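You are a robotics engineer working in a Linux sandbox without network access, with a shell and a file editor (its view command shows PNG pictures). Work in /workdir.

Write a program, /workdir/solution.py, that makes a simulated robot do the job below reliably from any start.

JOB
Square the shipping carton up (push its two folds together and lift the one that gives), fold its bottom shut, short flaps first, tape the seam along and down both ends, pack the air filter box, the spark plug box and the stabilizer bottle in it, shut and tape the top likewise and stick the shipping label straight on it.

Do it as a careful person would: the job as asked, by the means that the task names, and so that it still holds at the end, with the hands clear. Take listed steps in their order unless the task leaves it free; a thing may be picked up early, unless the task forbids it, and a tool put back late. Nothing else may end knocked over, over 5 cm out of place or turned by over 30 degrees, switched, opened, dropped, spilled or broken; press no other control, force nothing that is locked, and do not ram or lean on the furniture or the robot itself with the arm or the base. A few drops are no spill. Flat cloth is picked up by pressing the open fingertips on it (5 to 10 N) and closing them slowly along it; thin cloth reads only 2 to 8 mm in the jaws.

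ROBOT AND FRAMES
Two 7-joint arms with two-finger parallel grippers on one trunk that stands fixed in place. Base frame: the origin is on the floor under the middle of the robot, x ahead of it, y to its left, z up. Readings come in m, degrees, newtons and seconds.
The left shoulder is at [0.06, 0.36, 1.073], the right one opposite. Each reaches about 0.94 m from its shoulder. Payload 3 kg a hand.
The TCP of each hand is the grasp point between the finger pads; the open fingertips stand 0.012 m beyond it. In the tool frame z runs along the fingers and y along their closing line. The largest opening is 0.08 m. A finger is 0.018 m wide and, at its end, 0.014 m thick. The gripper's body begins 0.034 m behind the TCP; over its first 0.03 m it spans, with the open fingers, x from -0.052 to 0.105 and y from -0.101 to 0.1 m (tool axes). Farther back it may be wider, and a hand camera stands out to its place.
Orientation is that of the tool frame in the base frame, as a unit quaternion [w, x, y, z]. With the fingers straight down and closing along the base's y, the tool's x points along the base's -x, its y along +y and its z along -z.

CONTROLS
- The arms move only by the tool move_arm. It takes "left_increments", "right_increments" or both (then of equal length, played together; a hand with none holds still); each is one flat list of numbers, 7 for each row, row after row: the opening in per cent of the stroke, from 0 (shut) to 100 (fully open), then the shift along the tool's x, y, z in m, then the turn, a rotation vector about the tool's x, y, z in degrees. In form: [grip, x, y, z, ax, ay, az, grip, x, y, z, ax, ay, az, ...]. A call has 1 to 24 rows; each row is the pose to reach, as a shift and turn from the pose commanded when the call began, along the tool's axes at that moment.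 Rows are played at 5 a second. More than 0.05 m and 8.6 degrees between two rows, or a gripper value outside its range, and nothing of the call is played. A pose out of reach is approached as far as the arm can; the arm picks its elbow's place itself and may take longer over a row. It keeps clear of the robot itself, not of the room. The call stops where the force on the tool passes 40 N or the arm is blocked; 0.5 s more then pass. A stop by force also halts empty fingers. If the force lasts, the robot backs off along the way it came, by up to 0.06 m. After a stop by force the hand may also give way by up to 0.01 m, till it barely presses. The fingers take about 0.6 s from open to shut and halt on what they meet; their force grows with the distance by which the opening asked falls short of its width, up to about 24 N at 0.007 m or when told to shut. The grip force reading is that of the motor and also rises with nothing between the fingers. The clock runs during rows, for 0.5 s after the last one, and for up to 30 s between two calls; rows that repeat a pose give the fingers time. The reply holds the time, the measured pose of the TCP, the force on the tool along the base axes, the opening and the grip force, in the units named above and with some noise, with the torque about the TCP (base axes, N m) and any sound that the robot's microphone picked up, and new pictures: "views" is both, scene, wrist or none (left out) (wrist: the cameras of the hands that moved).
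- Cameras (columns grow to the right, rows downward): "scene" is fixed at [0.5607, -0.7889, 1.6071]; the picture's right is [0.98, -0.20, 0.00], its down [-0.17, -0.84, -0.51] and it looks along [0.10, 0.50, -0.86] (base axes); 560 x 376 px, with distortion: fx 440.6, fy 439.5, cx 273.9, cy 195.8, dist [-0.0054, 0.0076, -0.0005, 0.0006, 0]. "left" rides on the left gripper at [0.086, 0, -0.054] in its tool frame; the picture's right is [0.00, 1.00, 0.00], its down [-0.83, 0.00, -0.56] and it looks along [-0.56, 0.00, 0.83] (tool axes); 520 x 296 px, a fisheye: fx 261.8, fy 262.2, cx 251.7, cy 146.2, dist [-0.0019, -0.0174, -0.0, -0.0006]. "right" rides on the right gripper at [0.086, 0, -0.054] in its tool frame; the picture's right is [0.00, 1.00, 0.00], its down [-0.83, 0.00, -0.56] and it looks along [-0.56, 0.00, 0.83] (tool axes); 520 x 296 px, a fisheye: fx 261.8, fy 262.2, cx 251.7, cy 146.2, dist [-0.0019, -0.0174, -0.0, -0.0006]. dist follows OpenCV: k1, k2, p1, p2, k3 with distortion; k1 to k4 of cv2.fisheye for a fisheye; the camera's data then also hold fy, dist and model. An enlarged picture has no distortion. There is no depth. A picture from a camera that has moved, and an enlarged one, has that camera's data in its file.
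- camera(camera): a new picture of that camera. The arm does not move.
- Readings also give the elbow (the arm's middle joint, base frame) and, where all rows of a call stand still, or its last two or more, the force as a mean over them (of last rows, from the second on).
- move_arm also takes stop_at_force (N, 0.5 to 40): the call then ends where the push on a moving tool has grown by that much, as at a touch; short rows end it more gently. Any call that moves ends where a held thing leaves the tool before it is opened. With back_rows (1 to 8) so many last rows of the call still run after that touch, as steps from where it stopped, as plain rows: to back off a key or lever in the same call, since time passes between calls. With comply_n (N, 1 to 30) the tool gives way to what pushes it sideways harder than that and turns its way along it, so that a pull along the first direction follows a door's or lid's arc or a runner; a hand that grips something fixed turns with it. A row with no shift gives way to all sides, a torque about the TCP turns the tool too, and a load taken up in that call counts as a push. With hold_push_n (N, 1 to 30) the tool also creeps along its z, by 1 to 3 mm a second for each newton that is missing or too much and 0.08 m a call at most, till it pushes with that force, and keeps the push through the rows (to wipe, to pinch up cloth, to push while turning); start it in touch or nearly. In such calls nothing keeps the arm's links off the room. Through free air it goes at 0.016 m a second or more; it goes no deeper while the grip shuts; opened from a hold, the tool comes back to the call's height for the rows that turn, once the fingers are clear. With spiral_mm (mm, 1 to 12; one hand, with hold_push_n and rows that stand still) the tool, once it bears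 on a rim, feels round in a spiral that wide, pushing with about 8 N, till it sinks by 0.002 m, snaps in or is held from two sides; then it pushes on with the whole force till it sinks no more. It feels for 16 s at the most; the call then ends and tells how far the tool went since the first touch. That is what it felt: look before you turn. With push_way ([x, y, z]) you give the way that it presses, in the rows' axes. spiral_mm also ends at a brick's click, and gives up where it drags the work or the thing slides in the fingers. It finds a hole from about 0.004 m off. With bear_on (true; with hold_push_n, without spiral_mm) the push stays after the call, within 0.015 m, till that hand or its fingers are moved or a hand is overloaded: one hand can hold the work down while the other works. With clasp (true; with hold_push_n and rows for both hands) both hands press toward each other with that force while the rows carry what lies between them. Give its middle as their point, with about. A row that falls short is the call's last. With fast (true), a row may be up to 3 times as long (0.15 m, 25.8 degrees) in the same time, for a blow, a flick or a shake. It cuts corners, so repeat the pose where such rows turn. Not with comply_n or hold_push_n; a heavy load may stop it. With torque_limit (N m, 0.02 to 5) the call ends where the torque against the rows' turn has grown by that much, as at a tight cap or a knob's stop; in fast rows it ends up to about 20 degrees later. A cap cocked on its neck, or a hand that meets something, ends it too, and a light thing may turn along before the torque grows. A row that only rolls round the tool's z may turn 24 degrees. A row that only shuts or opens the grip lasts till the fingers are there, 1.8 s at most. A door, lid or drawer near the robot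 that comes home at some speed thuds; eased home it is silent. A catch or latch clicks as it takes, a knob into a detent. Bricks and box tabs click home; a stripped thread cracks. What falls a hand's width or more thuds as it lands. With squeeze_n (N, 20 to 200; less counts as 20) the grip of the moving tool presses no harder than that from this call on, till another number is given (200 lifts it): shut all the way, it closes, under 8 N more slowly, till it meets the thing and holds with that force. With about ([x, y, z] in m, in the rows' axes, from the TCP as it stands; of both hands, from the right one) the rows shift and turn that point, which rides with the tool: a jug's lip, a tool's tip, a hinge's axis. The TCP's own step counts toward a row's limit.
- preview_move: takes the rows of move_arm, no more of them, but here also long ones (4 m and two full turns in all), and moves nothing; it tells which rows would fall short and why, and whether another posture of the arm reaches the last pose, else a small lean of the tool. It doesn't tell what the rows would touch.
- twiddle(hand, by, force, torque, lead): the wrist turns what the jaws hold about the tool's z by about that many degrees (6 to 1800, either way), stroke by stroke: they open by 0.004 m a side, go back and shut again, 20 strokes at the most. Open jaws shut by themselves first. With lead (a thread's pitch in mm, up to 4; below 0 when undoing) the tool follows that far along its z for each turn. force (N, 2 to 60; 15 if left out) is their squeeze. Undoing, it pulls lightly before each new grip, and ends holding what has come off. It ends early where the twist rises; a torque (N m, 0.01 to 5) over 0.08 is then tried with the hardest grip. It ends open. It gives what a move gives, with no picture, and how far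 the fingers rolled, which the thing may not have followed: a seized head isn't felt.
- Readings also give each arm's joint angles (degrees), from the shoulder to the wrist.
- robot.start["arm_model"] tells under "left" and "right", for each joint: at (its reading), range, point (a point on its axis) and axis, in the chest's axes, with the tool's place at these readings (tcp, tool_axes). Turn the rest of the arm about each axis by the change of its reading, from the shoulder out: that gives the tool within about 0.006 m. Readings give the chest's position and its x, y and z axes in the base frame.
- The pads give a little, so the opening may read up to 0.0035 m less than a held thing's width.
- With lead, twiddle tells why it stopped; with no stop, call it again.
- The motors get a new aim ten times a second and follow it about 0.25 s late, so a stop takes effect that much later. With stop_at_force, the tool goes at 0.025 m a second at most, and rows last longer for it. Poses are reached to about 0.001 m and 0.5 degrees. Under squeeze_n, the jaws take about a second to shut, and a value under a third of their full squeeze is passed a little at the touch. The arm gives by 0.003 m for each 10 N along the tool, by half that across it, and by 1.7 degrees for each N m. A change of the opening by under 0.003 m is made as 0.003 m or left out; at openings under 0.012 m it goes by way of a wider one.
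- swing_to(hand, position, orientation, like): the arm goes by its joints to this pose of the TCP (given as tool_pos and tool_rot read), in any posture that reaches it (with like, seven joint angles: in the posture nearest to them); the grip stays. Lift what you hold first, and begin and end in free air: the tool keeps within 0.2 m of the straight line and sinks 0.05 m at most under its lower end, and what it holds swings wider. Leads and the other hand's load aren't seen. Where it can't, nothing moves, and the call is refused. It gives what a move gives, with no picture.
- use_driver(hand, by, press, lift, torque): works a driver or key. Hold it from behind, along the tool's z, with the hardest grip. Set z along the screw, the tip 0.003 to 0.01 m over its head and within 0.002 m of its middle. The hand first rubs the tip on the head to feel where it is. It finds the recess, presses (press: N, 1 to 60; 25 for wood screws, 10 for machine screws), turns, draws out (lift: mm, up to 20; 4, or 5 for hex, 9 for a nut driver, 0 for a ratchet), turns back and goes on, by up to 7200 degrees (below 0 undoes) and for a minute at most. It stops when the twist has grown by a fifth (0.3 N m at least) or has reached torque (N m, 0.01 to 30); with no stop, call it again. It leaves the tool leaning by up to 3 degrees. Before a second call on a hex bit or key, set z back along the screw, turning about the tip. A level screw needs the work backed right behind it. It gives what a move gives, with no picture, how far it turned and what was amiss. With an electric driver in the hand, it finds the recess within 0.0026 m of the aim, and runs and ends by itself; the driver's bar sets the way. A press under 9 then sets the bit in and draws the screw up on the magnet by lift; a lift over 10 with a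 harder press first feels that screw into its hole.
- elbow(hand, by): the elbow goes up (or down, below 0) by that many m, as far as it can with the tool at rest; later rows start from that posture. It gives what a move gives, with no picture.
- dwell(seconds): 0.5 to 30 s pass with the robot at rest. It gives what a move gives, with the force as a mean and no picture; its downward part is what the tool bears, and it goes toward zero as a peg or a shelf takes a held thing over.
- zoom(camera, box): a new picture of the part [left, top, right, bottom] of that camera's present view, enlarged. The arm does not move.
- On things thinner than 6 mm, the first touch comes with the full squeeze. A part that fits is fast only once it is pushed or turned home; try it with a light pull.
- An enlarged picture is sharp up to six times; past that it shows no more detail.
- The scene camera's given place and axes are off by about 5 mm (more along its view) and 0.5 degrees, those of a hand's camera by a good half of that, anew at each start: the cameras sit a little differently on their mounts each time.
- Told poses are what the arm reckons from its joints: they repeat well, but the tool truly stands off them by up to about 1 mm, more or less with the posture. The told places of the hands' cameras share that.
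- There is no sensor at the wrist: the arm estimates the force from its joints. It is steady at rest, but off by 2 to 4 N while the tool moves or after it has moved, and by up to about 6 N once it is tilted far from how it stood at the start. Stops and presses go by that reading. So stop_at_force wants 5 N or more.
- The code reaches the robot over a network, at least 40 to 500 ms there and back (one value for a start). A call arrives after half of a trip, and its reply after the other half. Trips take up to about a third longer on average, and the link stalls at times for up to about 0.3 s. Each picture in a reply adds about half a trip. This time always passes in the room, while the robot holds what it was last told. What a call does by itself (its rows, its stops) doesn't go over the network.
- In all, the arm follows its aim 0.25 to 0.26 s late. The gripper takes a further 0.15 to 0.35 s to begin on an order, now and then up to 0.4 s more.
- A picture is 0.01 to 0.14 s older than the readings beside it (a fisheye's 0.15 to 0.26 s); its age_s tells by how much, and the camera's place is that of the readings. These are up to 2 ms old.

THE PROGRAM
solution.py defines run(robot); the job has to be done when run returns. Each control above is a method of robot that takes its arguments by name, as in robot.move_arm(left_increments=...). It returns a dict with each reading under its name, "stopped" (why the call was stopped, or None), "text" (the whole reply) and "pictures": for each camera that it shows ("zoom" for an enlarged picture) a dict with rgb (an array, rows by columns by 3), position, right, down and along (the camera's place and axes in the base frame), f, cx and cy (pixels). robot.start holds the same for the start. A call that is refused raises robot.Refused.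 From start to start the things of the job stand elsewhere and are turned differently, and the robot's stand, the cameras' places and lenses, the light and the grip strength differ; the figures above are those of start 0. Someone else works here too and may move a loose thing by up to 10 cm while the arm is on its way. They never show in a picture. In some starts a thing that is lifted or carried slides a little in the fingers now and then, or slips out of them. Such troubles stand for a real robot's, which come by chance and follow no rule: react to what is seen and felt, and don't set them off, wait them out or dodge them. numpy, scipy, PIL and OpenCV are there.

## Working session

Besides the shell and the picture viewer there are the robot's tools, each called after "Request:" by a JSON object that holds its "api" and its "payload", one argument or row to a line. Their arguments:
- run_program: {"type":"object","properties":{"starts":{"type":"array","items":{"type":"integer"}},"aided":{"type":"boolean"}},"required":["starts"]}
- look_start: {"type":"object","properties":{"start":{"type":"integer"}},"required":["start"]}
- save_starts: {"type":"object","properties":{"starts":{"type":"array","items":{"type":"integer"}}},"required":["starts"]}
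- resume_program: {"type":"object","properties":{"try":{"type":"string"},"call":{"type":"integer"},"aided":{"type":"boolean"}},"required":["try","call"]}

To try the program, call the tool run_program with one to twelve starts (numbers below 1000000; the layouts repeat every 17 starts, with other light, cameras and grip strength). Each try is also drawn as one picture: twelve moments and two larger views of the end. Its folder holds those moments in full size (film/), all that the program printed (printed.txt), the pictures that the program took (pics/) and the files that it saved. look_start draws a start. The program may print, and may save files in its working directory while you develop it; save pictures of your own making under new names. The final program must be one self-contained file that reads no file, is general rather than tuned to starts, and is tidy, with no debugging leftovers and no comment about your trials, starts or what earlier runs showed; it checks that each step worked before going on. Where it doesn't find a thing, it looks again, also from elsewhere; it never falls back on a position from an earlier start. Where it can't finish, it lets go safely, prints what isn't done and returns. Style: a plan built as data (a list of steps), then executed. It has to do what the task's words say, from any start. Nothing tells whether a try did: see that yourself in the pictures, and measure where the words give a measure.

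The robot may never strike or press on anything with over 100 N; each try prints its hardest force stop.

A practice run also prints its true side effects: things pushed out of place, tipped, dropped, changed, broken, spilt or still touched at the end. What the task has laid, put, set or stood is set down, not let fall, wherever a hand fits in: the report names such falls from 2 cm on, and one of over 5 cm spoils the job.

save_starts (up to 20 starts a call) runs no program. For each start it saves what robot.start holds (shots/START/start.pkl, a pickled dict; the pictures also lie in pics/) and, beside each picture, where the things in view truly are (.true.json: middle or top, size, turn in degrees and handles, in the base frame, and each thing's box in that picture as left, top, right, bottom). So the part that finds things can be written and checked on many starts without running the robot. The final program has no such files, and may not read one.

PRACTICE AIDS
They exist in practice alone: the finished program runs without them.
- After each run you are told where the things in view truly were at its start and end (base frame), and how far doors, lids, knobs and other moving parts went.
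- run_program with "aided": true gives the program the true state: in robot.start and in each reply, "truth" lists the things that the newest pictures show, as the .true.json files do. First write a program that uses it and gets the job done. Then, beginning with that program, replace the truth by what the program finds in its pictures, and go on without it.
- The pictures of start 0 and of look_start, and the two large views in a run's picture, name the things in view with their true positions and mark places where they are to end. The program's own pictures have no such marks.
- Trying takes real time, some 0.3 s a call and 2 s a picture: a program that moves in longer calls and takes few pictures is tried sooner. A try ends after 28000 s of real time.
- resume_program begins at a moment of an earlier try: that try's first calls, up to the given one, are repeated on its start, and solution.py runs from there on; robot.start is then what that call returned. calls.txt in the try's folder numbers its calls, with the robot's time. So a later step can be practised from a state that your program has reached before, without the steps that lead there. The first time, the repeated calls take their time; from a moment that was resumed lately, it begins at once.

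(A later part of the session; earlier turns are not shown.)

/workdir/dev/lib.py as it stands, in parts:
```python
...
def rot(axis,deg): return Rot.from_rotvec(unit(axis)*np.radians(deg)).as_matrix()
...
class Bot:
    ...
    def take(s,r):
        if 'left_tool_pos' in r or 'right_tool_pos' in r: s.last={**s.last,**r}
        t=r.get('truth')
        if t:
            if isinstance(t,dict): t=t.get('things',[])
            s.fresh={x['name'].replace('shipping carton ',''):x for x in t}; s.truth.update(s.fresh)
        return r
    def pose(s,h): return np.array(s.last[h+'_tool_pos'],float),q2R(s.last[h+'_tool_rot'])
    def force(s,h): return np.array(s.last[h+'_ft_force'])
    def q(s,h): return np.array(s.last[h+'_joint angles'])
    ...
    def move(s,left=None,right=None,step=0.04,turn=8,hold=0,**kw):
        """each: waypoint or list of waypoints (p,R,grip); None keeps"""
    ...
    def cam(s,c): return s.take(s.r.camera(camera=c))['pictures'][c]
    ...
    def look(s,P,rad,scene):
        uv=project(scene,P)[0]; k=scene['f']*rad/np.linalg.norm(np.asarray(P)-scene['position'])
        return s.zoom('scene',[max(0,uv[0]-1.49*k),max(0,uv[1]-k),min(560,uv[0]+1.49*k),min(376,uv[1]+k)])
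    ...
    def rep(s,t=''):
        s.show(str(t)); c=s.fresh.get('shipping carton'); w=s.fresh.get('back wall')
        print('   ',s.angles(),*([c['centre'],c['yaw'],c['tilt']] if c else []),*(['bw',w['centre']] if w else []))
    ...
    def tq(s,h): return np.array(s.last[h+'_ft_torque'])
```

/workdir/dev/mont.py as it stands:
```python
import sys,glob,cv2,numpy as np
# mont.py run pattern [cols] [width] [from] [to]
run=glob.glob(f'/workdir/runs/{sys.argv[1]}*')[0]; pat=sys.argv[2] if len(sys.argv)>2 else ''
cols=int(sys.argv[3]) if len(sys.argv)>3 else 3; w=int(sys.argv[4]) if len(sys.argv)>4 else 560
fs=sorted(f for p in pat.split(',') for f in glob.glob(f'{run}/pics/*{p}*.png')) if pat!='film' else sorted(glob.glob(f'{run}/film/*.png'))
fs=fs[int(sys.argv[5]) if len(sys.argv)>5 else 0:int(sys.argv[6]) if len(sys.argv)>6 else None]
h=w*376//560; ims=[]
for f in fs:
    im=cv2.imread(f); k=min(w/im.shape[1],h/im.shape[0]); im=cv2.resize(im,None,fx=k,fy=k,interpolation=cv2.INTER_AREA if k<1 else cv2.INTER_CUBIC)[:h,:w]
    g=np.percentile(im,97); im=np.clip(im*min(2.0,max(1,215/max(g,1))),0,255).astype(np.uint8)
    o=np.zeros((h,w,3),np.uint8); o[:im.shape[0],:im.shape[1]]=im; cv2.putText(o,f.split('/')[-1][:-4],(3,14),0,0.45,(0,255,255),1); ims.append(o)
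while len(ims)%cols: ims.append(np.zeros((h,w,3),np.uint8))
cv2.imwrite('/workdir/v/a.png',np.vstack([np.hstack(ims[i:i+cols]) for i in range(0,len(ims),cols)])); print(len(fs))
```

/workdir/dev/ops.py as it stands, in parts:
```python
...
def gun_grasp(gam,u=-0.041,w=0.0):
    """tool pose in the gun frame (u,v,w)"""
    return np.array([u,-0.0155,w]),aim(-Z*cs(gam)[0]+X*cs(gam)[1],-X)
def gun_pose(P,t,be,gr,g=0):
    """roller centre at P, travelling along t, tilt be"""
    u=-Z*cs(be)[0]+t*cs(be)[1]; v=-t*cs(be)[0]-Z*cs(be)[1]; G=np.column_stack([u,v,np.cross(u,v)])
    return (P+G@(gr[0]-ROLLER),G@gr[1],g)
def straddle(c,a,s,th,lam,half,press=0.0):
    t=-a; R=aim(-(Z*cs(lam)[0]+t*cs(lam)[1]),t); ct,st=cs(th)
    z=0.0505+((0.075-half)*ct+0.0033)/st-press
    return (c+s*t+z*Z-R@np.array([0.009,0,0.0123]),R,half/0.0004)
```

Request:
{"api": "resume_program", "payload": {
  "try": "033_start14",
  "call": 92,
  "aided": true
}}

```text
start 14: the program ran to its end; ended at 227 s after 6 calls; force stops 0; side effects: pk carton back bottom is still touched; pk carton front bottom is still touched; pk gun is still touched; picture: runs/034_start14/film.png
truly, at the start (base frame, m): shipping carton middle [0.665, -0.193, 0.742], turned -93.0 degrees; air filter box middle [0.626, 0.103, 0.756], turned 55.0 degrees; shipping carton inside top [0.62, -0.191, 0.818], turned -93.0 degrees; spark plug box middle [0.751, 0.049, 0.753], turned 20.0 degrees; stabilizer bottle middle [0.834, 0.151, 0.779], turned 73.0 degrees; shipping label middle [0.865, 0.033, 0.815], turned -108.0 degrees; shipping carton back bottom flap middle [0.568, -0.338, 0.751], turned to 0.0 degrees (shut 90.0, open 0.0); shipping carton front bottom flap middle [0.576, -0.189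, 0.742], turned to 0.0 degrees (shut 90.0, open 0.0); shipping carton left bottom flap middle [0.581, -0.154, 0.748], turned to 0.0 degrees (shut 90.0, open 0.0); shipping carton back wall middle [0.657, -0.343, 0.751], turned to 178.0 degrees (shut 90.0, open 0.0); shipping carton right bottom flap middle [0.571, -0.374, 0.744], turned to -0.0 degrees (shut 90.0, open 0.0); shipping carton left wall middle [0.666, -0.158, 0.748], turned to 2.0 degrees (shut 90.0, open 0.0); shipping carton right wall middle [0.655, -0.378, 0.744], turned to 2.0 degrees (shut 90.0, open 0.0); shipping carton back top flap middle [0.746, -0.347, 0.751], turned to 0.0 degrees (shut 90.0, open 0.0); shipping carton front top flap middle [0.753, -0.198, 0.742], turned to 0.0 degrees (shut 90.0, open 0.0); shipping carton left top flap middle [0.751, -0.162, 0.748], turned to 0.0 degrees (shut 90.0, open 0.0)
truly, at the end (base frame, m): shipping carton inside top [0.658, -0.246, 0.911], turned -90.0 degrees; stabilizer bottle middle [0.834, 0.151, 0.779], turned 73.0 degrees; shipping label middle [0.865, 0.033, 0.815], turned -108.0 degrees; shipping carton front bottom flap middle [0.62, -0.246, 0.917], turned to 89.9 degrees (shut 90.0, open 0.0); shipping carton back bottom flap middle [0.697, -0.245, 0.917], turned to 89.8 degrees (shut 90.0, open 0.0); shipping carton right bottom flap middle [0.659, -0.319, 0.913], turned to 89.7 degrees (shut 90.0, open 0.0); red tape gun middle [0.658, -0.602, 1.159], turned 176.0 degrees; shipping carton left bottom flap middle [0.658, -0.172, 0.913], turned to 89.7 degrees (shut 90.0, open 0.0); shipping carton back wall middle [0.735, -0.245, 0.866], turned to 89.7 degrees (shut 90.0, open 0.0); shipping carton right wall middle [0.659, -0.358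, 0.866], turned to 90.3 degrees (shut 90.0, open 0.0); shipping carton right top flap middle [0.659, -0.358, 0.782], turned to -0.0 degrees (shut 90.0, open 0.0); shipping carton left top flap middle [0.658, -0.134, 0.782], turned to 0.0 degrees (shut 90.0, open 0.0); label feeder middle [0.889, 0.025, 0.777], turned -108.0 degrees
truly, parts that move: shipping carton back bottom flap turns from 90 (shut) to 0 (open) degrees: 0 at the start, 0 to 90.3 on the way, 89.8 at the end; shipping carton front bottom flap turns from 90 (shut) to 0 (open) degrees: 0 at the start, 0 to 90.3 on the way, 89.9 at the end; shipping carton left bottom flap turns from 90 (shut) to 0 (open) degrees: 0 at the start, 0 to 90 on the way, 89.7 at the end; shipping carton back wall turns from 90 (shut) to 0 (open) degrees: 178 at the start, 89.7 to 178 on the way, 89.7 at the end; shipping carton right bottom flap turns from 90 (shut) to 0 (open) degrees: -0 at the start, -0 to 90 on the way, 89.7 at the end; shipping carton left wall turns from 90 (shut) to 0 (open) degrees: 2 at the start, 2 to 2 on the way, 2 at the end; shipping carton right wall turns from 90 (shut) to 0 (open) degrees: 2 at the start, 2 to 90.3 on the way, 90.3 at the end; shipping carton back top flap turns from 90 (shut) to 0 (open) degrees: 0 at the start, 0 to 0 on the way, 0 at the end
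up t=221.2 | l [ 0.6553 -0.2566  0.934 ] e3/0 F[0.8 3.3 6.4] g36.2 | r [ 0.6575 -0.3849  1.2238] e0/0 F[ 2.6  1.2 -3. ] g22.1
    bbf=90 bw=90 fbf=90 ftf=2 lbf=90 rbf=90 rtf=-0 rw=90 [0.582, -0.247, 0.866] -90.0 90 bw [0.736, -0.245, 0.866]
back t=226.6 | l [ 0.6552 -0.2566  0.934 ] e3/0 F[0.5 3.3 6.6] g36.2 | r [ 0.6579 -0.5852  1.2041] e1/0 F[ 1.5  2.  -3. ] g22.1
    bbf=90 bw=90 fbf=90 lbf=90 ltf=0 rbf=90 rtf=-0 rw=90 bw [0.735, -0.245, 0.866]
```

```bash
cd /workdir; python dev/mont.py 034 "" 3 560 -8
```

```text
8
```

View /workdir/v/a.png

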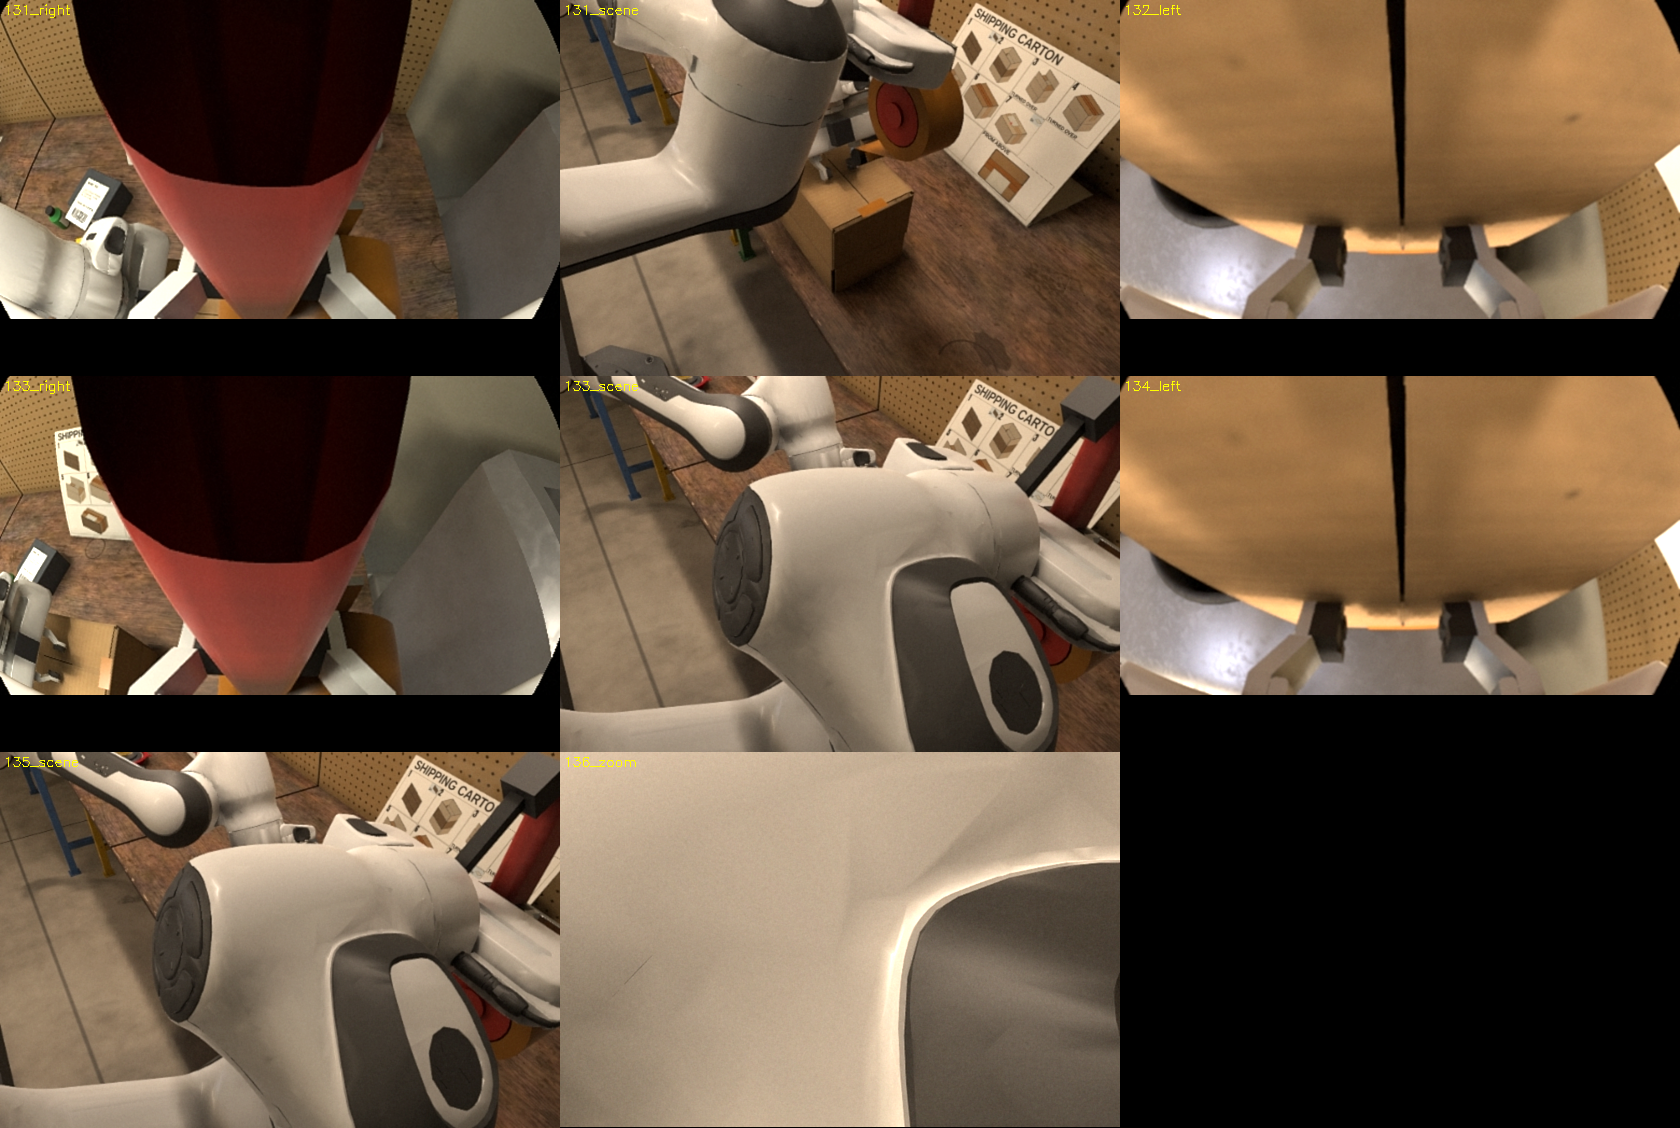

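```bash
cd /workdir; cat > solution.py <<'E'
import sys,time; sys.path.insert(0,'/workdir/dev')
from ops import *
def run(robot):
    b=Bot(robot); b.grip={'left':45,'right':0}
    b.cmd['left']=straddle(np.array([0.6545,-0.2555,0.866]),rot(Z,-92)@X,0.0,90,30,.018,0.004)[:2]
    a=-Y; n=X; t=Y; c=np.array([0.6615,-0.247,0.866]); gr=gun_grasp(20,w=0.004)
    top=c+(0.0505+0.0033)*Z
    g=lambda s,h,be: gun_pose(top+s*t+h*Z,t,be,gr)
    b.move(right=g(-0.10,0.12,0),step=0.01,hold=2); print(b.last['text'])
    sc=b.cam('scene')
    b.look(top-0.11*t,0.06,sc); b.look(top-0.10*t+0.12*Z,0.06,sc)
E
grep -v '^$' runs/033_start14/printed.txt | head -0; python - <<'E'
import json,glob
for f in sorted(glob.glob('/workdir/runs/033_start14/*'))[:20]: print(f)
E
```

```text
/workdir/runs/033_start14/calls.txt
/workdir/runs/033_start14/film
/workdir/runs/033_start14/film.png
/workdir/runs/033_start14/pics
/workdir/runs/033_start14/printed.txt
/workdir/runs/033_start14/solution.py
```

Request:
{"api": "resume_program", "payload": {
  "try": "033_start14",
  "call": 92,
  "aided": true
}}

```text
start 14: the program ran to its end; ended at 222 s after 4 calls; force stops 0; side effects: pk carton back bottom is still touched; pk carton front bottom is still touched; pk gun is still touched; picture: runs/035_start14/film.png
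truly, at the start (base frame, m): shipping carton middle [0.665, -0.193, 0.742], turned -93.0 degrees; air filter box middle [0.626, 0.103, 0.756], turned 55.0 degrees; shipping carton inside top [0.62, -0.191, 0.818], turned -93.0 degrees; spark plug box middle [0.751, 0.049, 0.753], turned 20.0 degrees; stabilizer bottle middle [0.834, 0.151, 0.779], turned 73.0 degrees; shipping label middle [0.865, 0.033, 0.815], turned -108.0 degrees; shipping carton back bottom flap middle [0.568, -0.338, 0.751], turned to 0.0 degrees (shut 90.0, open 0.0); shipping carton front bottom flap middle [0.576, -0.189, 0.742], turned to 0.0 degrees (shut 90.0, open 0.0); shipping carton left bottom flap middle [0.581, -0.154, 0.748], turned to 0.0 degrees (shut 90.0, open 0.0); shipping carton back wall middle [0.657, -0.343, 0.751], turned to 178.0 degrees (shut 90.0, open 0.0); shipping carton right bottom flap middle [0.571, -0.374, 0.744], turned to -0.0 degrees (shut 90.0, open 0.0); shipping carton left wall middle [0.666, -0.158, 0.748], turned to 2.0 degrees (shut 90.0, open 0.0); shipping carton right wall middle [0.655, -0.378, 0.744], turned to 2.0 degrees (shut 90.0, open 0.0); shipping carton back top flap middle [0.746, -0.347, 0.751], turned to 0.0 degrees (shut 90.0, open 0.0); shipping carton front top flap middle [0.753, -0.198, 0.742], turned to 0.0 degrees (shut 90.0, open 0.0); shipping carton left top flap middle [0.751, -0.162, 0.748], turned to 0.0 degrees (shut 90.0, open 0.0)
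truly, at the end (base frame, m): shipping carton middle [0.582, -0.247, 0.866], turned -90.0 degrees; air filter box middle [0.626, 0.103, 0.756], turned 55.0 degrees; shipping carton inside top [0.659, -0.246, 0.911], turned -90.0 degrees; stabilizer bottle middle [0.834, 0.151, 0.779], turned 73.0 degrees; shipping label middle [0.865, 0.033, 0.815], turned -108.0 degrees; shipping carton front bottom flap middle [0.62, -0.246, 0.917], turned to 90.0 degrees (shut 90.0, open 0.0); shipping carton back bottom flap middle [0.697, -0.245, 0.917], turned to 89.8 degrees (shut 90.0, open 0.0); shipping carton right bottom flap middle [0.659, -0.319, 0.913], turned to 89.7 degrees (shut 90.0, open 0.0); red tape gun middle [0.658, -0.401, 1.178], turned 175.0 degrees; shipping carton left bottom flap middle [0.658, -0.172, 0.913], turned to 89.7 degrees (shut 90.0, open 0.0); shipping carton back wall middle [0.736, -0.245, 0.866], turned to 89.7 degrees (shut 90.0, open 0.0); shipping carton right wall middle [0.66, -0.358, 0.866], turned to 90.3 degrees (shut 90.0, open 0.0); shipping carton front top flap middle [0.583, -0.247, 0.778], turned to 1.7 degrees (shut 90.0, open 0.0); shipping carton right top flap middle [0.659, -0.358, 0.782], turned to -0.0 degrees (shut 90.0, open 0.0); label feeder middle [0.889, 0.025, 0.777], turned -108.0 degrees
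truly, parts that move: shipping carton back bottom flap turns from 90 (shut) to 0 (open) degrees: 0 at the start, 0 to 89.9 on the way, 89.8 at the end; shipping carton front bottom flap turns from 90 (shut) to 0 (open) degrees: 0 at the start, 0 to 90.1 on the way, 90 at the end; shipping carton left bottom flap turns from 90 (shut) to 0 (open) degrees: 0 at the start, 0 to 89.8 on the way, 89.7 at the end; shipping carton back wall turns from 90 (shut) to 0 (open) degrees: 178 at the start, 89.7 to 178 on the way, 89.7 at the end; shipping carton right bottom flap turns from 90 (shut) to 0 (open) degrees: -0 at the start, -0 to 89.8 on the way, 89.7 at the end; shipping carton left wall turns from 90 (shut) to 0 (open) degrees: 2 at the start, 2 to 2 on the way, 2 at the end; shipping carton right wall turns from 90 (shut) to 0 (open) degrees: 2 at the start, 2 to 90.3 on the way, 90.3 at the end; shipping carton back top flap turns from 90 (shut) to 0 (open) degrees: 0 at the start, 0 to 0 on the way, 0 at the end
clock: 221.2
left_tool_pos: [0.6553, -0.2566, 0.934]
left_tool_rot: [0.181, 0.696, 0.67, -0.185]
left_ft_force: [0.8, 3.3, 6.4]
left_mean force: [0.82, 3.24, 6.39]
left_ft_torque: [-0.23, -0.07, 0.26]
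left_finger_gap: 0.0362
left_grasp_force: 0.2
left_joint angles: [33.4, 62.8, 18.7, 49.6, 8.9, 50.2, -57.5]
left_elbow: [0.31, 0.1639, 1.1479]
right_tool_pos: [0.6575, -0.3849, 1.2238]
right_tool_rot: [-0.001, 0.819, 0.001, 0.574]
right_ft_force: [2.6, 1.2, -3.0]
right_mean force: [2.6, 1.08, -2.96]
right_ft_torque: [0.03, 0.14, 0.07]
right_finger_gap: 0.0221
right_grasp_force: 31.7
right_joint angles: [-108.6, 38.0, 109.6, 126.2, -116.2, 17.7, -95.2]
right_elbow: [0.0788, -0.5488, 1.3389]
right joints allow a turn about the tool's z of: [240.0, -180.0]
chest position: [0.0002, 0.0001, 1.0731]
chest axes: [[1.0, 0.0, 0.0], [0.0, 1.0, 0.0], [0.0, 0.0, 1.0]]
heard: snap
stops so far: 1, the hardest at 52 N
```

```bash
cd /workdir; python dev/mont.py 035 "zoom" 2 750 -2
```

```text
2
```

View /workdir/v/a.png

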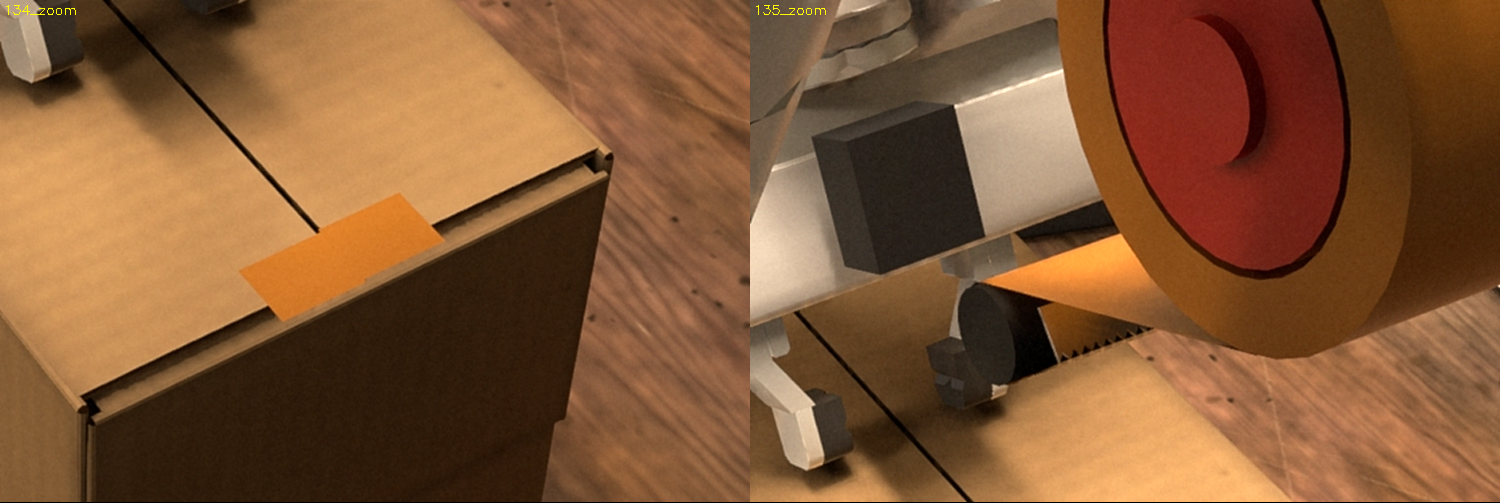

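```bash
cd /workdir
python - <<'E'
s=open('/workdir/dev/lib.py').read()
s=s.replace("""        t=r.get('truth')
""","""        for l in r.get('text','').split('\\n'):
            if l.startswith('heard') and r is not s.r.start: print('   **',l)
        t=r.get('truth')
""")
s+='''    def brief(s,h,tag='',f0=0):
        p,R=s.pose(h); e=Rot.from_matrix(R@s.cmd[h][1].T).as_rotvec()
        print(tag,'e',np.round((p-s.cmd[h][0])*1000,1),np.round(np.degrees(e),1),'F',np.round(s.force(h)-f0,1),'T',s.tq(h),'g',round(s.last[h+'_finger_gap']*1000,1),s.last.get('stopped') or '')
'''
open('/workdir/dev/lib.py','w').write(s)
E
cat > solution.py <<'E'
import sys,time; sys.path.insert(0,'/workdir/dev')
from ops import *
def run(robot):
    b=Bot(robot); b.grip={'left':45,'right':0}
    b.cmd['left']=straddle(np.array([0.6545,-0.2555,0.866]),rot(Z,-92)@X,0.0,90,30,.018,0.004)[:2]
    a=-Y; n=X; t=Y; c=np.array([0.6615,-0.247,0.866]); gr=gun_grasp(20,w=0.004)
    top=c+(0.0505+0.0033)*Z
    g=lambda s,h,be,d=0: gun_pose(top+s*t+h*Z+d*n,t,be,gr)
    b.move(right=[g(-0.15,0.03,-12),g(-0.1,0.03,-12,-0.045)],step=0.02,hold=2); f0=b.force('right')
    for d,hs in((-0.048,(0.013,0.012,0.011)),(0.0,(0.011,0.010,0.009)),(0.048,(0.009,0.007))):
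        b.move(right=g(-0.1,0.018,-12,d),step=0.01,hold=2); b.brief('right','above',f0)
        for h in hs:
            b.move(right=g(-0.1,h,-12,d),step=0.003,hold=2); b.brief('right',f'h {h}',f0)
        for s in(-0.09,-0.08,-0.065):
            b.move(right=g(s,h,-12,d),step=0.003,hold=2); b.brief('right',f's {s}',f0)
        for h in(0.02,0.04,0.07,0.1,0.13):
            b.move(right=g(-0.065,h,-12,d),step=0.01,hold=2); b.brief('right',f'up {h}',f0)
        b.move(right=g(-0.10,0.12,0),step=0.01,hold=2)
        b.look(top-0.08*t,0.07,b.cam('scene'))
E
```

```text
(no output)
```

Request:
{"api": "resume_program", "payload": {
  "try": "032_start14",
  "call": 80,
  "aided": true
}}

```text
start 14: the program ran to its end; ended at 265 s after 45 calls; force stops 0; side effects: pk carton back bottom is still touched; pk carton front bottom is still touched; pk gun is still touched; picture: runs/036_start14/film.png
truly, at the start (base frame, m): shipping carton middle [0.665, -0.193, 0.742], turned -93.0 degrees; air filter box middle [0.626, 0.103, 0.756], turned 55.0 degrees; shipping carton inside top [0.62, -0.191, 0.818], turned -93.0 degrees; spark plug box middle [0.751, 0.049, 0.753], turned 20.0 degrees; stabilizer bottle middle [0.834, 0.151, 0.779], turned 73.0 degrees; shipping label middle [0.865, 0.033, 0.815], turned -108.0 degrees; shipping carton back bottom flap middle [0.568, -0.338, 0.751], turned to 0.0 degrees (shut 90.0, open 0.0); shipping carton front bottom flap middle [0.576, -0.189, 0.742], turned to 0.0 degrees (shut 90.0, open 0.0); shipping carton left bottom flap middle [0.581, -0.154, 0.748], turned to 0.0 degrees (shut 90.0, open 0.0); shipping carton back wall middle [0.657, -0.343, 0.751], turned to 178.0 degrees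 (shut 90.0, open 0.0); shipping carton right bottom flap middle [0.571, -0.374, 0.744], turned to -0.0 degrees (shut 90.0, open 0.0); shipping carton left wall middle [0.666, -0.158, 0.748], turned to 2.0 degrees (shut 90.0, open 0.0); shipping carton right wall middle [0.655, -0.378, 0.744], turned to 2.0 degrees (shut 90.0, open 0.0); shipping carton back top flap middle [0.746, -0.347, 0.751], turned to 0.0 degrees (shut 90.0, open 0.0); shipping carton front top flap middle [0.753, -0.198, 0.742], turned to 0.0 degrees (shut 90.0, open 0.0); shipping carton left top flap middle [0.751, -0.162, 0.748], turned to 0.0 degrees (shut 90.0, open 0.0)
truly, at the end (base frame, m): shipping carton middle [0.582, -0.247, 0.866], turned -90.0 degrees; air filter box middle [0.626, 0.103, 0.756], turned 55.0 degrees; shipping carton inside top [0.659, -0.247, 0.911], turned -90.0 degrees; stabilizer bottle middle [0.834, 0.151, 0.779], turned 73.0 degrees; shipping label middle [0.865, 0.033, 0.815], turned -108.0 degrees; shipping carton front bottom flap middle [0.62, -0.247, 0.917], turned to 89.8 degrees (shut 90.0, open 0.0); shipping carton back bottom flap middle [0.697, -0.247, 0.917], turned to 89.9 degrees (shut 90.0, open 0.0); shipping carton right bottom flap middle [0.659, -0.321, 0.913], turned to 89.7 degrees (shut 90.0, open 0.0); red tape gun middle [0.659, -0.418, 1.182], turned -176.0 degrees; shipping carton left bottom flap middle [0.658, -0.174, 0.913], turned to 89.7 degrees (shut 90.0, open 0.0); shipping carton back wall middle [0.736, -0.247, 0.866], turned to 90.3 degrees (shut 90.0, open 0.0); shipping carton right wall middle [0.659, -0.359, 0.866], turned to 89.7 degrees (shut 90.0, open 0.0); shipping carton front top flap middle [0.583, -0.247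, 0.778], turned to 1.7 degrees (shut 90.0, open 0.0); shipping carton right top flap middle [0.659, -0.359, 0.782], turned to -0.0 degrees (shut 90.0, open 0.0); label feeder middle [0.889, 0.025, 0.777], turned -108.0 degrees
truly, parts that move: shipping carton back bottom flap turns from 90 (shut) to 0 (open) degrees: 0 at the start, 0 to 90.3 on the way, 89.9 at the end; shipping carton front bottom flap turns from 90 (shut) to 0 (open) degrees: 0 at the start, 0 to 89.9 on the way, 89.8 at the end; shipping carton left bottom flap turns from 90 (shut) to 0 (open) degrees: 0 at the start, 0 to 90 on the way, 89.7 at the end; shipping carton back wall turns from 90 (shut) to 0 (open) degrees: 178 at the start, 90.3 to 178 on the way, 90.3 at the end; shipping carton right bottom flap turns from 90 (shut) to 0 (open) degrees: -0 at the start, -0 to 90 on the way, 89.7 at the end; shipping carton left wall turns from 90 (shut) to 0 (open) degrees: 2 at the start, 2 to 2 on the way, 2 at the end; shipping carton right wall turns from 90 (shut) to 0 (open) degrees: 2 at the start, 2 to 89.7 on the way, 89.7 at the end; shipping carton back top flap turns from 90 (shut) to 0 (open) degrees: 0 at the start, 0 to 0 on the way, 0 at the end
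22.1 
up 0.07 e [  1.1 -17.1   0.5] [ 0.   0.2 -0.3] F [-1.1  0.6  1.3] T [ 0.    0.33 -0.01] g 22.1 
up 0.1 e [  0.7 -16.5   0.9] [-0.  -0.1 -0.3] F [-0.8  0.4  1. ] T [0.09 0.27 0.03] g 22.1 
up 0.13 e [  1.  -16.5  -0.2] [-0.1 -0.1 -0.2] F [-0.9  0.1  0.6] T [0.07 0.08 0.07] g 22.1 
above e [ -0.2 -17.1   0.8] [-0.1  0.3 -0.2] F [-0.7 -0.1  1.6] T [0.05 0.21 0.16] g 22.1 
h 0.011 e [  0.5 -17.2   0.5] [-0.1  0.3 -0.2] F [-1.8  0.3  1.9] T [0.07 0.22 0.12] g 22.1 
h 0.01 e [  0.2 -17.1   0.7] [-0.   0.3 -0.3] F [-1.5  0.5  1.7] T [0.21 0.12 0.14] g 22.1 
h 0.009 e [  0.4 -17.    0.7] [-0.   0.3 -0.3] F [-1.8  0.2  1.8] T [0.19 0.11 0.16] g 22.1 
s -0.09 e [  0.6 -16.8   0.9] [-0.5  0.3 -0.1] F [-1.1 -1.5  3.3] T [-0.06  0.05  0.13] g 22.1 
   ** heard: rip
s -0.08 e [  0.1 -17.    1.5] [-0.1  0.2 -0.2] F [-0.6  0.1  4.8] T [0.29 0.25 0.02] g 22.1 
   ** heard: rip
s -0.065 e [ -0.2 -17.    1.4] [-0.1  0.2 -0.2] F [-1.2 -1.5  5.3] T [0.12 0.29 0.11] g 22.1 
up 0.02 e [  0.2 -17.    0.2] [-0.1  0.3 -0.2] F [-1.9 -0.2  0.9] T [ 0.17  0.19 -0.04] g 22.1 
up 0.04 e [  0.1 -17.1   0.8] [-0.1 -0.1 -0.3] F [-1.   0.3  1.2] T [ 0.    0.31 -0.1 ] g 22.1 
up 0.07 e [  0.4 -16.9   0.3] [-0.1 -0.1 -0.3] F [-1.4  1.4  1.2] T [ 0.17  0.21 -0.03] g 22.1 
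   ** heard: snap
up 0.1 e [  0.3 -16.4   0.5] [-0.1 -0.1 -0.3] F [ 0.1 -0.5  1.5] T [0.07 0.28 0.08] g 22.1 
up 0.13 e [  0.9 -16.8   0.1] [-0.1 -0.1 -0.3] F [-1.   0.9  1. ] T [0.28 0.29 0.03] g 22.1 
above e [  0.4 -16.7   0.8] [ 0.2  0.2 -0.2] F [-0.8  0.2  2.1] T [0.05 0.4  0.  ] g 22.1 
h 0.009 e [  0.4 -17.4   0.6] [ 0.2  0.2 -0.2] F [-0.5 -0.2  2.3] T [0.15 0.44 0.12] g 22.1 
h 0.007 e [  0.5 -17.1   0.9] [ 0.1  0.3 -0.1] F [-0.6  0.   2.6] T [0.09 0.45 0.12] g 22.1 
s -0.09 e [  0.2 -18.    1.2] [-0.7  0.1 -0.2] F [-0.8 -3.2  5.2] T [-0.33  0.21  0.28] g 22.1 
s -0.08 e [ -0.1 -16.    3.8] [-0.5 -0.  -0.2] F [-0.8 -1.1 10.6] T [-0.15  0.15  0.02] g 22.1 
s -0.065 e [  0.4 -16.1   3.8] [-0.5 -0.  -0.2] F [-0.3 -1.1 12.8] T [-0.13  0.09  0.17] g 22.1 
up 0.02 e [ -0.1 -17.    0.4] [-0.   0.1 -0. ] F [-1.5  1.5  1.6] T [ 0.05  0.31 -0.18] g 22.1 
up 0.04 e [  0.  -16.2   0.6] [-0.2  0.  -0.3] F [-1.6  0.9  0.8] T [0.12 0.09 0.12] g 22.1 
up 0.07 e [  0.6 -16.4   0.7] [-0.1  0.1 -0.1] F [-0.5  0.1  0.8] T [ 0.28  0.15 -0.02] g 22.1 
up 0.1 e [  0.7 -16.5   0.3] [-0.1  0.1 -0.1] F [-1.4 -0.3  0.7] T [0.14 0.05 0.09] g 22.1 
up 0.13 e [  0.8 -16.8   1. ] [-0.1  0.1 -0.1] F [-0.8  0.5  2. ] T [0.18 0.41 0.03] g 22.1
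```

```bash
cd /workdir; head -20 runs/036_start14/printed.txt; python dev/mont.py 036 "zoom" 3 560 -3
```

```text
above e [-0.1  0.2  0.1] [ 0.   0.2 -0.3] F [-0.9 -0.1  2.4] T [0.19 0.17 0.05] g 22.1 
h 0.013 e [0.3 0.1 0.2] [ 0.   0.2 -0.3] F [-1.3  0.3  2.3] T [0.18 0.24 0.19] g 22.1 
h 0.012 e [0.3 0.3 0.8] [ 0.   0.2 -0.3] F [-1.4  0.1  2.4] T [0.23 0.25 0.16] g 22.1 
h 0.011 e [0.9 0.2 0.1] [ 0.   0.2 -0.3] F [-1.9  0.2  2.4] T [0.2  0.27 0.08] g 22.1 
s -0.09 e [ 0.5 -0.4  0.7] [ 0.   0.2 -0.3] F [-1.  -0.9  1.4] T [0.21 0.26 0.04] g 22.1 
s -0.08 e [ 0.4 -2.3  0.7] [ 0.   0.2 -0.3] F [-1.8 -0.6  2.3] T [0.11 0.2  0.03] g 22.1 
s -0.065 e [  0.4 -17.3   0.7] [ 0.   0.2 -0.3] F [-1.8 -0.6  2.3] T [0.1  0.2  0.03] g 22.1 
up 0.02 e [  0.4 -17.    0.4] [ 0.   0.2 -0.3] F [-1.4  0.2  1.4] T [0.2  0.13 0.06] g 22.1 
up 0.04 e [ -0.1 -16.5   0.3] [ 0.   0.2 -0.3] F [-0.8 -0.5  0.9] T [0.28 0.12 0.06] g 22.1 
up 0.07 e [  1.1 -17.1   0.5] [ 0.   0.2 -0.3] F [-1.1  0.6  1.3] T [ 0.    0.33 -0.01] g 22.1 
up 0.1 e [  0.7 -16.5   0.9] [-0.  -0.1 -0.3] F [-0.8  0.4  1. ] T [0.09 0.27 0.03] g 22.1 
up 0.13 e [  1.  -16.5  -0.2] [-0.1 -0.1 -0.2] F [-0.9  0.1  0.6] T [0.07 0.08 0.07] g 22.1 
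above e [ -0.2 -17.1   0.8] [-0.1  0.3 -0.2] F [-0.7 -0.1  1.6] T [0.05 0.21 0.16] g 22.1 
h 0.011 e [  0.5 -17.2   0.5] [-0.1  0.3 -0.2] F [-1.8  0.3  1.9] T [0.07 0.22 0.12] g 22.1 
h 0.01 e [  0.2 -17.1   0.7] [-0.   0.3 -0.3] F [-1.5  0.5  1.7] T [0.21 0.12 0.14] g 22.1 
h 0.009 e [  0.4 -17.    0.7] [-0.   0.3 -0.3] F [-1.8  0.2  1.8] T [0.19 0.11 0.16] g 22.1 
s -0.09 e [  0.6 -16.8   0.9] [-0.5  0.3 -0.1] F [-1.1 -1.5  3.3] T [-0.06  0.05  0.13] g 22.1 
   ** heard: rip
s -0.08 e [  0.1 -17.    1.5] [-0.1  0.2 -0.2] F [-0.6  0.1  4.8] T [0.29 0.25 0.02] g 22.1 
   ** heard: rip
3
```

View /workdir/v/a.png

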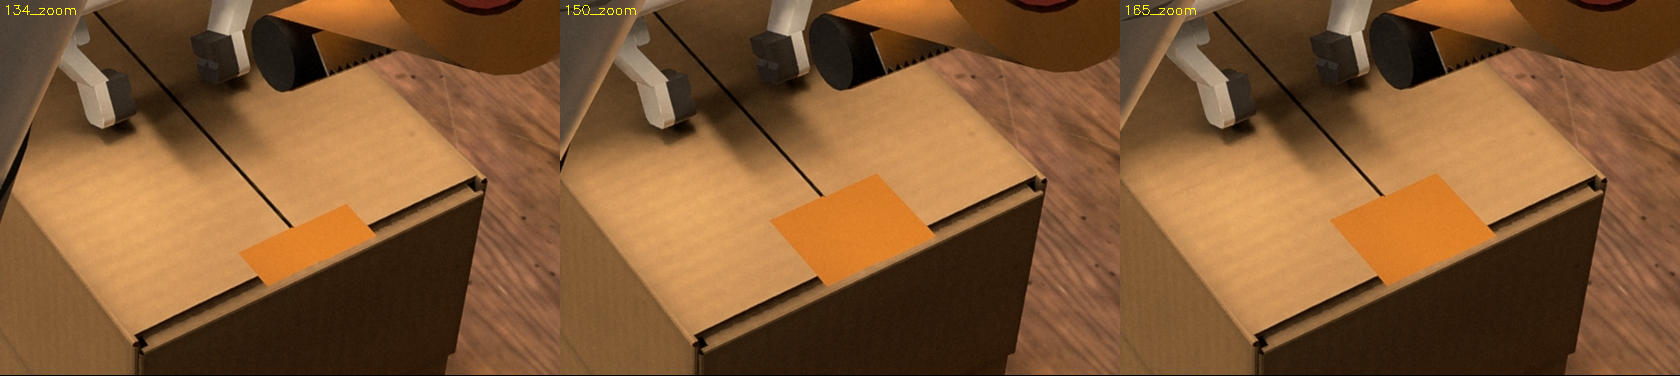

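```bash
cd /workdir
cat > solution.py <<'E'
import sys,time; sys.path.insert(0,'/workdir/dev')
from ops import *
def run(robot):
    b=Bot(robot); b.grip={'left':45,'right':0}
    b.cmd['left']=straddle(np.array([0.6545,-0.2555,0.866]),rot(Z,-92)@X,0.0,90,30,.018,0.004)[:2]
    a=-Y; n=X; t=Y; c=np.array([0.6615,-0.247,0.866]); gr=gun_grasp(20,w=0.004)
    top=c+(0.0505+0.0033)*Z
    g=lambda s,h,be,d=0: gun_pose(top+s*t+h*Z+d*n,t,be,gr)
    for be in(5,25,45):
        b.move(right=g(-0.14,-0.045,be),step=0.01,hold=2); f0=b.force('right'); print('be',be,b.q('right'))
        for s in(-0.123,-0.120,-0.117,-0.114,-0.111):
            b.move(right=g(s,-0.045,be),step=0.003,hold=2); b.brief('right',f's {s}',f0)
            if (b.force('right')-f0)[1]<-4.5: break
        for h in(-0.035,-0.02):
            b.move(right=g(s,h,be),step=0.003,hold=2); b.brief('right',f'h {h}',f0)
        b.move(right=g(-0.14,-0.02,be),step=0.01,hold=0)
    b.move(right=[g(-0.15,0.03,10),g(-0.10,0.12,0)],step=0.02,hold=2)
    b.look(top-0.11*t,0.07,b.cam('scene')); b.rep()
E
```

```text
(no output)
```

Request:
{"api": "resume_program", "payload": {
  "try": "032_start14",
  "call": 80,
  "aided": true
}}

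```text
start 14: the program ran to its end; ended at 240 s after 27 calls; force stops 0; side effects: pk carton back bottom is still touched; pk carton front bottom is still touched; pk gun is still touched; picture: runs/037_start14/film.png
truly, at the start (base frame, m): shipping carton middle [0.665, -0.193, 0.742], turned -93.0 degrees; air filter box middle [0.626, 0.103, 0.756], turned 55.0 degrees; shipping carton inside top [0.62, -0.191, 0.818], turned -93.0 degrees; spark plug box middle [0.751, 0.049, 0.753], turned 20.0 degrees; stabilizer bottle middle [0.834, 0.151, 0.779], turned 73.0 degrees; shipping label middle [0.865, 0.033, 0.815], turned -108.0 degrees; shipping carton back bottom flap middle [0.568, -0.338, 0.751], turned to 0.0 degrees (shut 90.0, open 0.0); shipping carton front bottom flap middle [0.576, -0.189, 0.742], turned to 0.0 degrees (shut 90.0, open 0.0); shipping carton left bottom flap middle [0.581, -0.154, 0.748], turned to 0.0 degrees (shut 90.0, open 0.0); shipping carton back wall middle [0.657, -0.343, 0.751], turned to 178.0 degrees (shut 90.0, open 0.0); shipping carton right bottom flap middle [0.571, -0.374, 0.744], turned to -0.0 degrees (shut 90.0, open 0.0); shipping carton left wall middle [0.666, -0.158, 0.748], turned to 2.0 degrees (shut 90.0, open 0.0); shipping carton right wall middle [0.655, -0.378, 0.744], turned to 2.0 degrees (shut 90.0, open 0.0); shipping carton back top flap middle [0.746, -0.347, 0.751], turned to 0.0 degrees (shut 90.0, open 0.0); shipping carton front top flap middle [0.753, -0.198, 0.742], turned to 0.0 degrees (shut 90.0, open 0.0); shipping carton left top flap middle [0.751, -0.162, 0.748], turned to 0.0 degrees (shut 90.0, open 0.0)
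truly, at the end (base frame, m): shipping carton middle [0.582, -0.247, 0.866], turned -90.0 degrees; air filter box middle [0.626, 0.103, 0.756], turned 55.0 degrees; shipping carton inside top [0.659, -0.247, 0.911], turned -90.0 degrees; stabilizer bottle middle [0.834, 0.151, 0.779], turned 73.0 degrees; shipping label middle [0.865, 0.033, 0.815], turned -108.0 degrees; shipping carton front bottom flap middle [0.62, -0.247, 0.917], turned to 89.6 degrees (shut 90.0, open 0.0); shipping carton back bottom flap middle [0.698, -0.247, 0.917], turned to 89.5 degrees (shut 90.0, open 0.0); shipping carton right bottom flap middle [0.659, -0.32, 0.913], turned to 89.7 degrees (shut 90.0, open 0.0); red tape gun middle [0.659, -0.401, 1.18], turned -179.0 degrees; shipping carton left bottom flap middle [0.659, -0.173, 0.913], turned to 89.7 degrees (shut 90.0, open 0.0); shipping carton back wall middle [0.736, -0.247, 0.866], turned to 90.3 degrees (shut 90.0, open 0.0); shipping carton right wall middle [0.659, -0.359, 0.866], turned to 89.7 degrees (shut 90.0, open 0.0); shipping carton front top flap middle [0.583, -0.247, 0.778], turned to 1.5 degrees (shut 90.0, open 0.0); shipping carton right top flap middle [0.659, -0.359, 0.782], turned to -0.0 degrees (shut 90.0, open 0.0); label feeder middle [0.889, 0.025, 0.777], turned -108.0 degrees
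truly, parts that move: shipping carton back bottom flap turns from 90 (shut) to 0 (open) degrees: 0 at the start, 0 to 89.7 on the way, 89.5 at the end; shipping carton front bottom flap turns from 90 (shut) to 0 (open) degrees: 0 at the start, 0 to 89.8 on the way, 89.6 at the end; shipping carton left bottom flap turns from 90 (shut) to 0 (open) degrees: 0 at the start, 0 to 89.7 on the way, 89.7 at the end; shipping carton back wall turns from 90 (shut) to 0 (open) degrees: 178 at the start, 90.3 to 178 on the way, 90.3 at the end; shipping carton right bottom flap turns from 90 (shut) to 0 (open) degrees: -0 at the start, -0 to 89.7 on the way, 89.7 at the end; shipping carton left wall turns from 90 (shut) to 0 (open) degrees: 2 at the start, 2 to 2 on the way, 2 at the end; shipping carton right wall turns from 90 (shut) to 0 (open) degrees: 2 at the start, 2 to 89.7 on the way, 89.7 at the end; shipping carton back top flap turns from 90 (shut) to 0 (open) degrees: 0 at the start, 0 to 0 on the way, 0 at the end
be 5 [ -97.9   56.5   88.8  130.1 -152.9   23.7  -76.5]
s -0.123 e [-0.3 -0.2  0.3] [-0.1  0.1 -0.2] F [-0.5  1.1  0.6] T [-0.04  0.17 -0.01] g 22.1 
s -0.12 e [-0.5 -0.7  0.3] [-0.4  0.2 -0.3] F [ 0.1 -0.6  0.2] T [-0.22  0.19  0.14] g 22.1 
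s -0.117 e [ 0.1 -1.4  0.6] [-1.2  0.1 -0.3] F [ 0.5 -2.7  1. ] T [-0.6   0.19  0.2 ] g 22.1 
   ** heard: rip
s -0.114 e [-0.3 -1.8  0.3] [-1.6  0.1 -0.3] F [ 0.5 -3.9  1.9] T [-0.82  0.37  0.15] g 22.1 
s -0.111 e [ 0.5 -3.   0.7] [-1.8  0.2 -0.2] F [-0.5 -3.7  1.6] T [-0.9   0.21  0.07] g 22.1 
   ** heard: rip
h -0.035 e [ 0.2 -2.  -0.1] [-1.8  0.2 -0.4] F [-0.8 -4.   0.1] T [-0.96  0.22 -0.17] g 22.1 
h -0.02 e [ 0.3 -2.1  0.1] [-1.6  0.2 -0.4] F [-0.6 -4.4  0. ] T [-0.63  0.07  0.07] g 22.2 
be 25 [ -99.9   75.8   83.2  123.8 -149.9   13.6  -81.7]
   ** heard: snap
s -0.123 e [-0.5 -0.1 -0. ] [-0.  0. -0.] F [-0.6  0.   0.7] T [-0.17  0.31  0.12] g 22.1 
s -0.12 e [-0.2 -1.2  0.8] [-0.4 -0.1  0. ] F [-0.4 -1.9  0.5] T [-0.31  0.12  0.22] g 22.1 
   ** heard: rip
s -0.117 e [ 0.1 -2.   0.5] [-1.1 -0.1 -0.1] F [ 0.  -3.7  0.6] T [-0.7   0.18  0.11] g 22.1 
s -0.114 e [-0.2 -2.6  0.8] [-1.4  0.  -0.3] F [-0.2 -5.8  0.6] T [-0.81  0.05  0.21] g 22.1 
   ** heard: rip
h -0.035 e [-0.5 -2.7  0.1] [-1.2  0.1 -0.1] F [ 0.7 -5.3  0.5] T [-0.67  0.15  0.22] g 22.1 
h -0.02 e [ 0.2 -2.4  0.1] [-1.3  0.1 -0.2] F [ 0.6 -5.  -0.2] T [-0.66  0.2   0.17] g 22.1 
be 45 [ -99.7   87.2   76.9  115.2 -146.7    1.6  -79.2]
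s -0.123 e [-0.8 -0.6  0.1] [-0.  -0.1 -0.3] F [ 0.8 -0.9 -0.5] T [-0.08  0.29  0.22] g 22.1 
   ** heard: rip
s -0.12 e [-0.5 -2.3  0.7] [-0.7 -0.  -0.4] F [ 0.6 -4.5 -0.8] T [-0.44  0.17  0.21] g 22.1 
s -0.117 e [-0.8 -3.2 -0.2] [-1.3 -0.  -0.6] F [ 0.9 -6.4 -0.7] T [-0.66  0.18  0.12] g 22.1 
h -0.035 e [-0.7 -2.8  0.3] [-1.2 -0.  -0.5] F [ 0.8 -6.  -1.1] T [-0.66  0.21  0.1 ] g 22.1 
   ** heard: rip
h -0.02 e [-0.6 -2.9  0.1] [-1.2  0.  -0.5] F [ 0.3 -4.6 -0.6] T [-0.56  0.37 -0.05] g 22.1 
   ** heard: snap
 t=240.2 | l [ 0.6559 -0.2567  0.9344] e4/0 F[0.4 2.6 6.7] g36.2 | r [ 0.6577 -0.3844  1.2235] e0/0 F[ 2.2  1.6 -3.1] g22.1
    bbf=90 bw=90 fbf=90 ftf=2 lbf=90 ltf=0 rbf=90 rtf=-0 rw=90 [0.582, -0.247, 0.866] -90.0 90 bw [0.736, -0.247, 0.866]
```

```bash
cd /workdir; head -12 runs/037_start14/printed.txt; python dev/mont.py 037 "zoom" 1 560 -1
```

```text
be 5 [ -97.9   56.5   88.8  130.1 -152.9   23.7  -76.5]
s -0.123 e [-0.3 -0.2  0.3] [-0.1  0.1 -0.2] F [-0.5  1.1  0.6] T [-0.04  0.17 -0.01] g 22.1 
s -0.12 e [-0.5 -0.7  0.3] [-0.4  0.2 -0.3] F [ 0.1 -0.6  0.2] T [-0.22  0.19  0.14] g 22.1 
s -0.117 e [ 0.1 -1.4  0.6] [-1.2  0.1 -0.3] F [ 0.5 -2.7  1. ] T [-0.6   0.19  0.2 ] g 22.1 
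   ** heard: rip
s -0.114 e [-0.3 -1.8  0.3] [-1.6  0.1 -0.3] F [ 0.5 -3.9  1.9] T [-0.82  0.37  0.15] g 22.1 
s -0.111 e [ 0.5 -3.   0.7] [-1.8  0.2 -0.2] F [-0.5 -3.7  1.6] T [-0.9   0.21  0.07] g 22.1 
   ** heard: rip
h -0.035 e [ 0.2 -2.  -0.1] [-1.8  0.2 -0.4] F [-0.8 -4.   0.1] T [-0.96  0.22 -0.17] g 22.1 
h -0.02 e [ 0.3 -2.1  0.1] [-1.6  0.2 -0.4] F [-0.6 -4.4  0. ] T [-0.63  0.07  0.07] g 22.2 
be 25 [ -99.9   75.8   83.2  123.8 -149.9   13.6  -81.7]
   ** heard: snap
1
```

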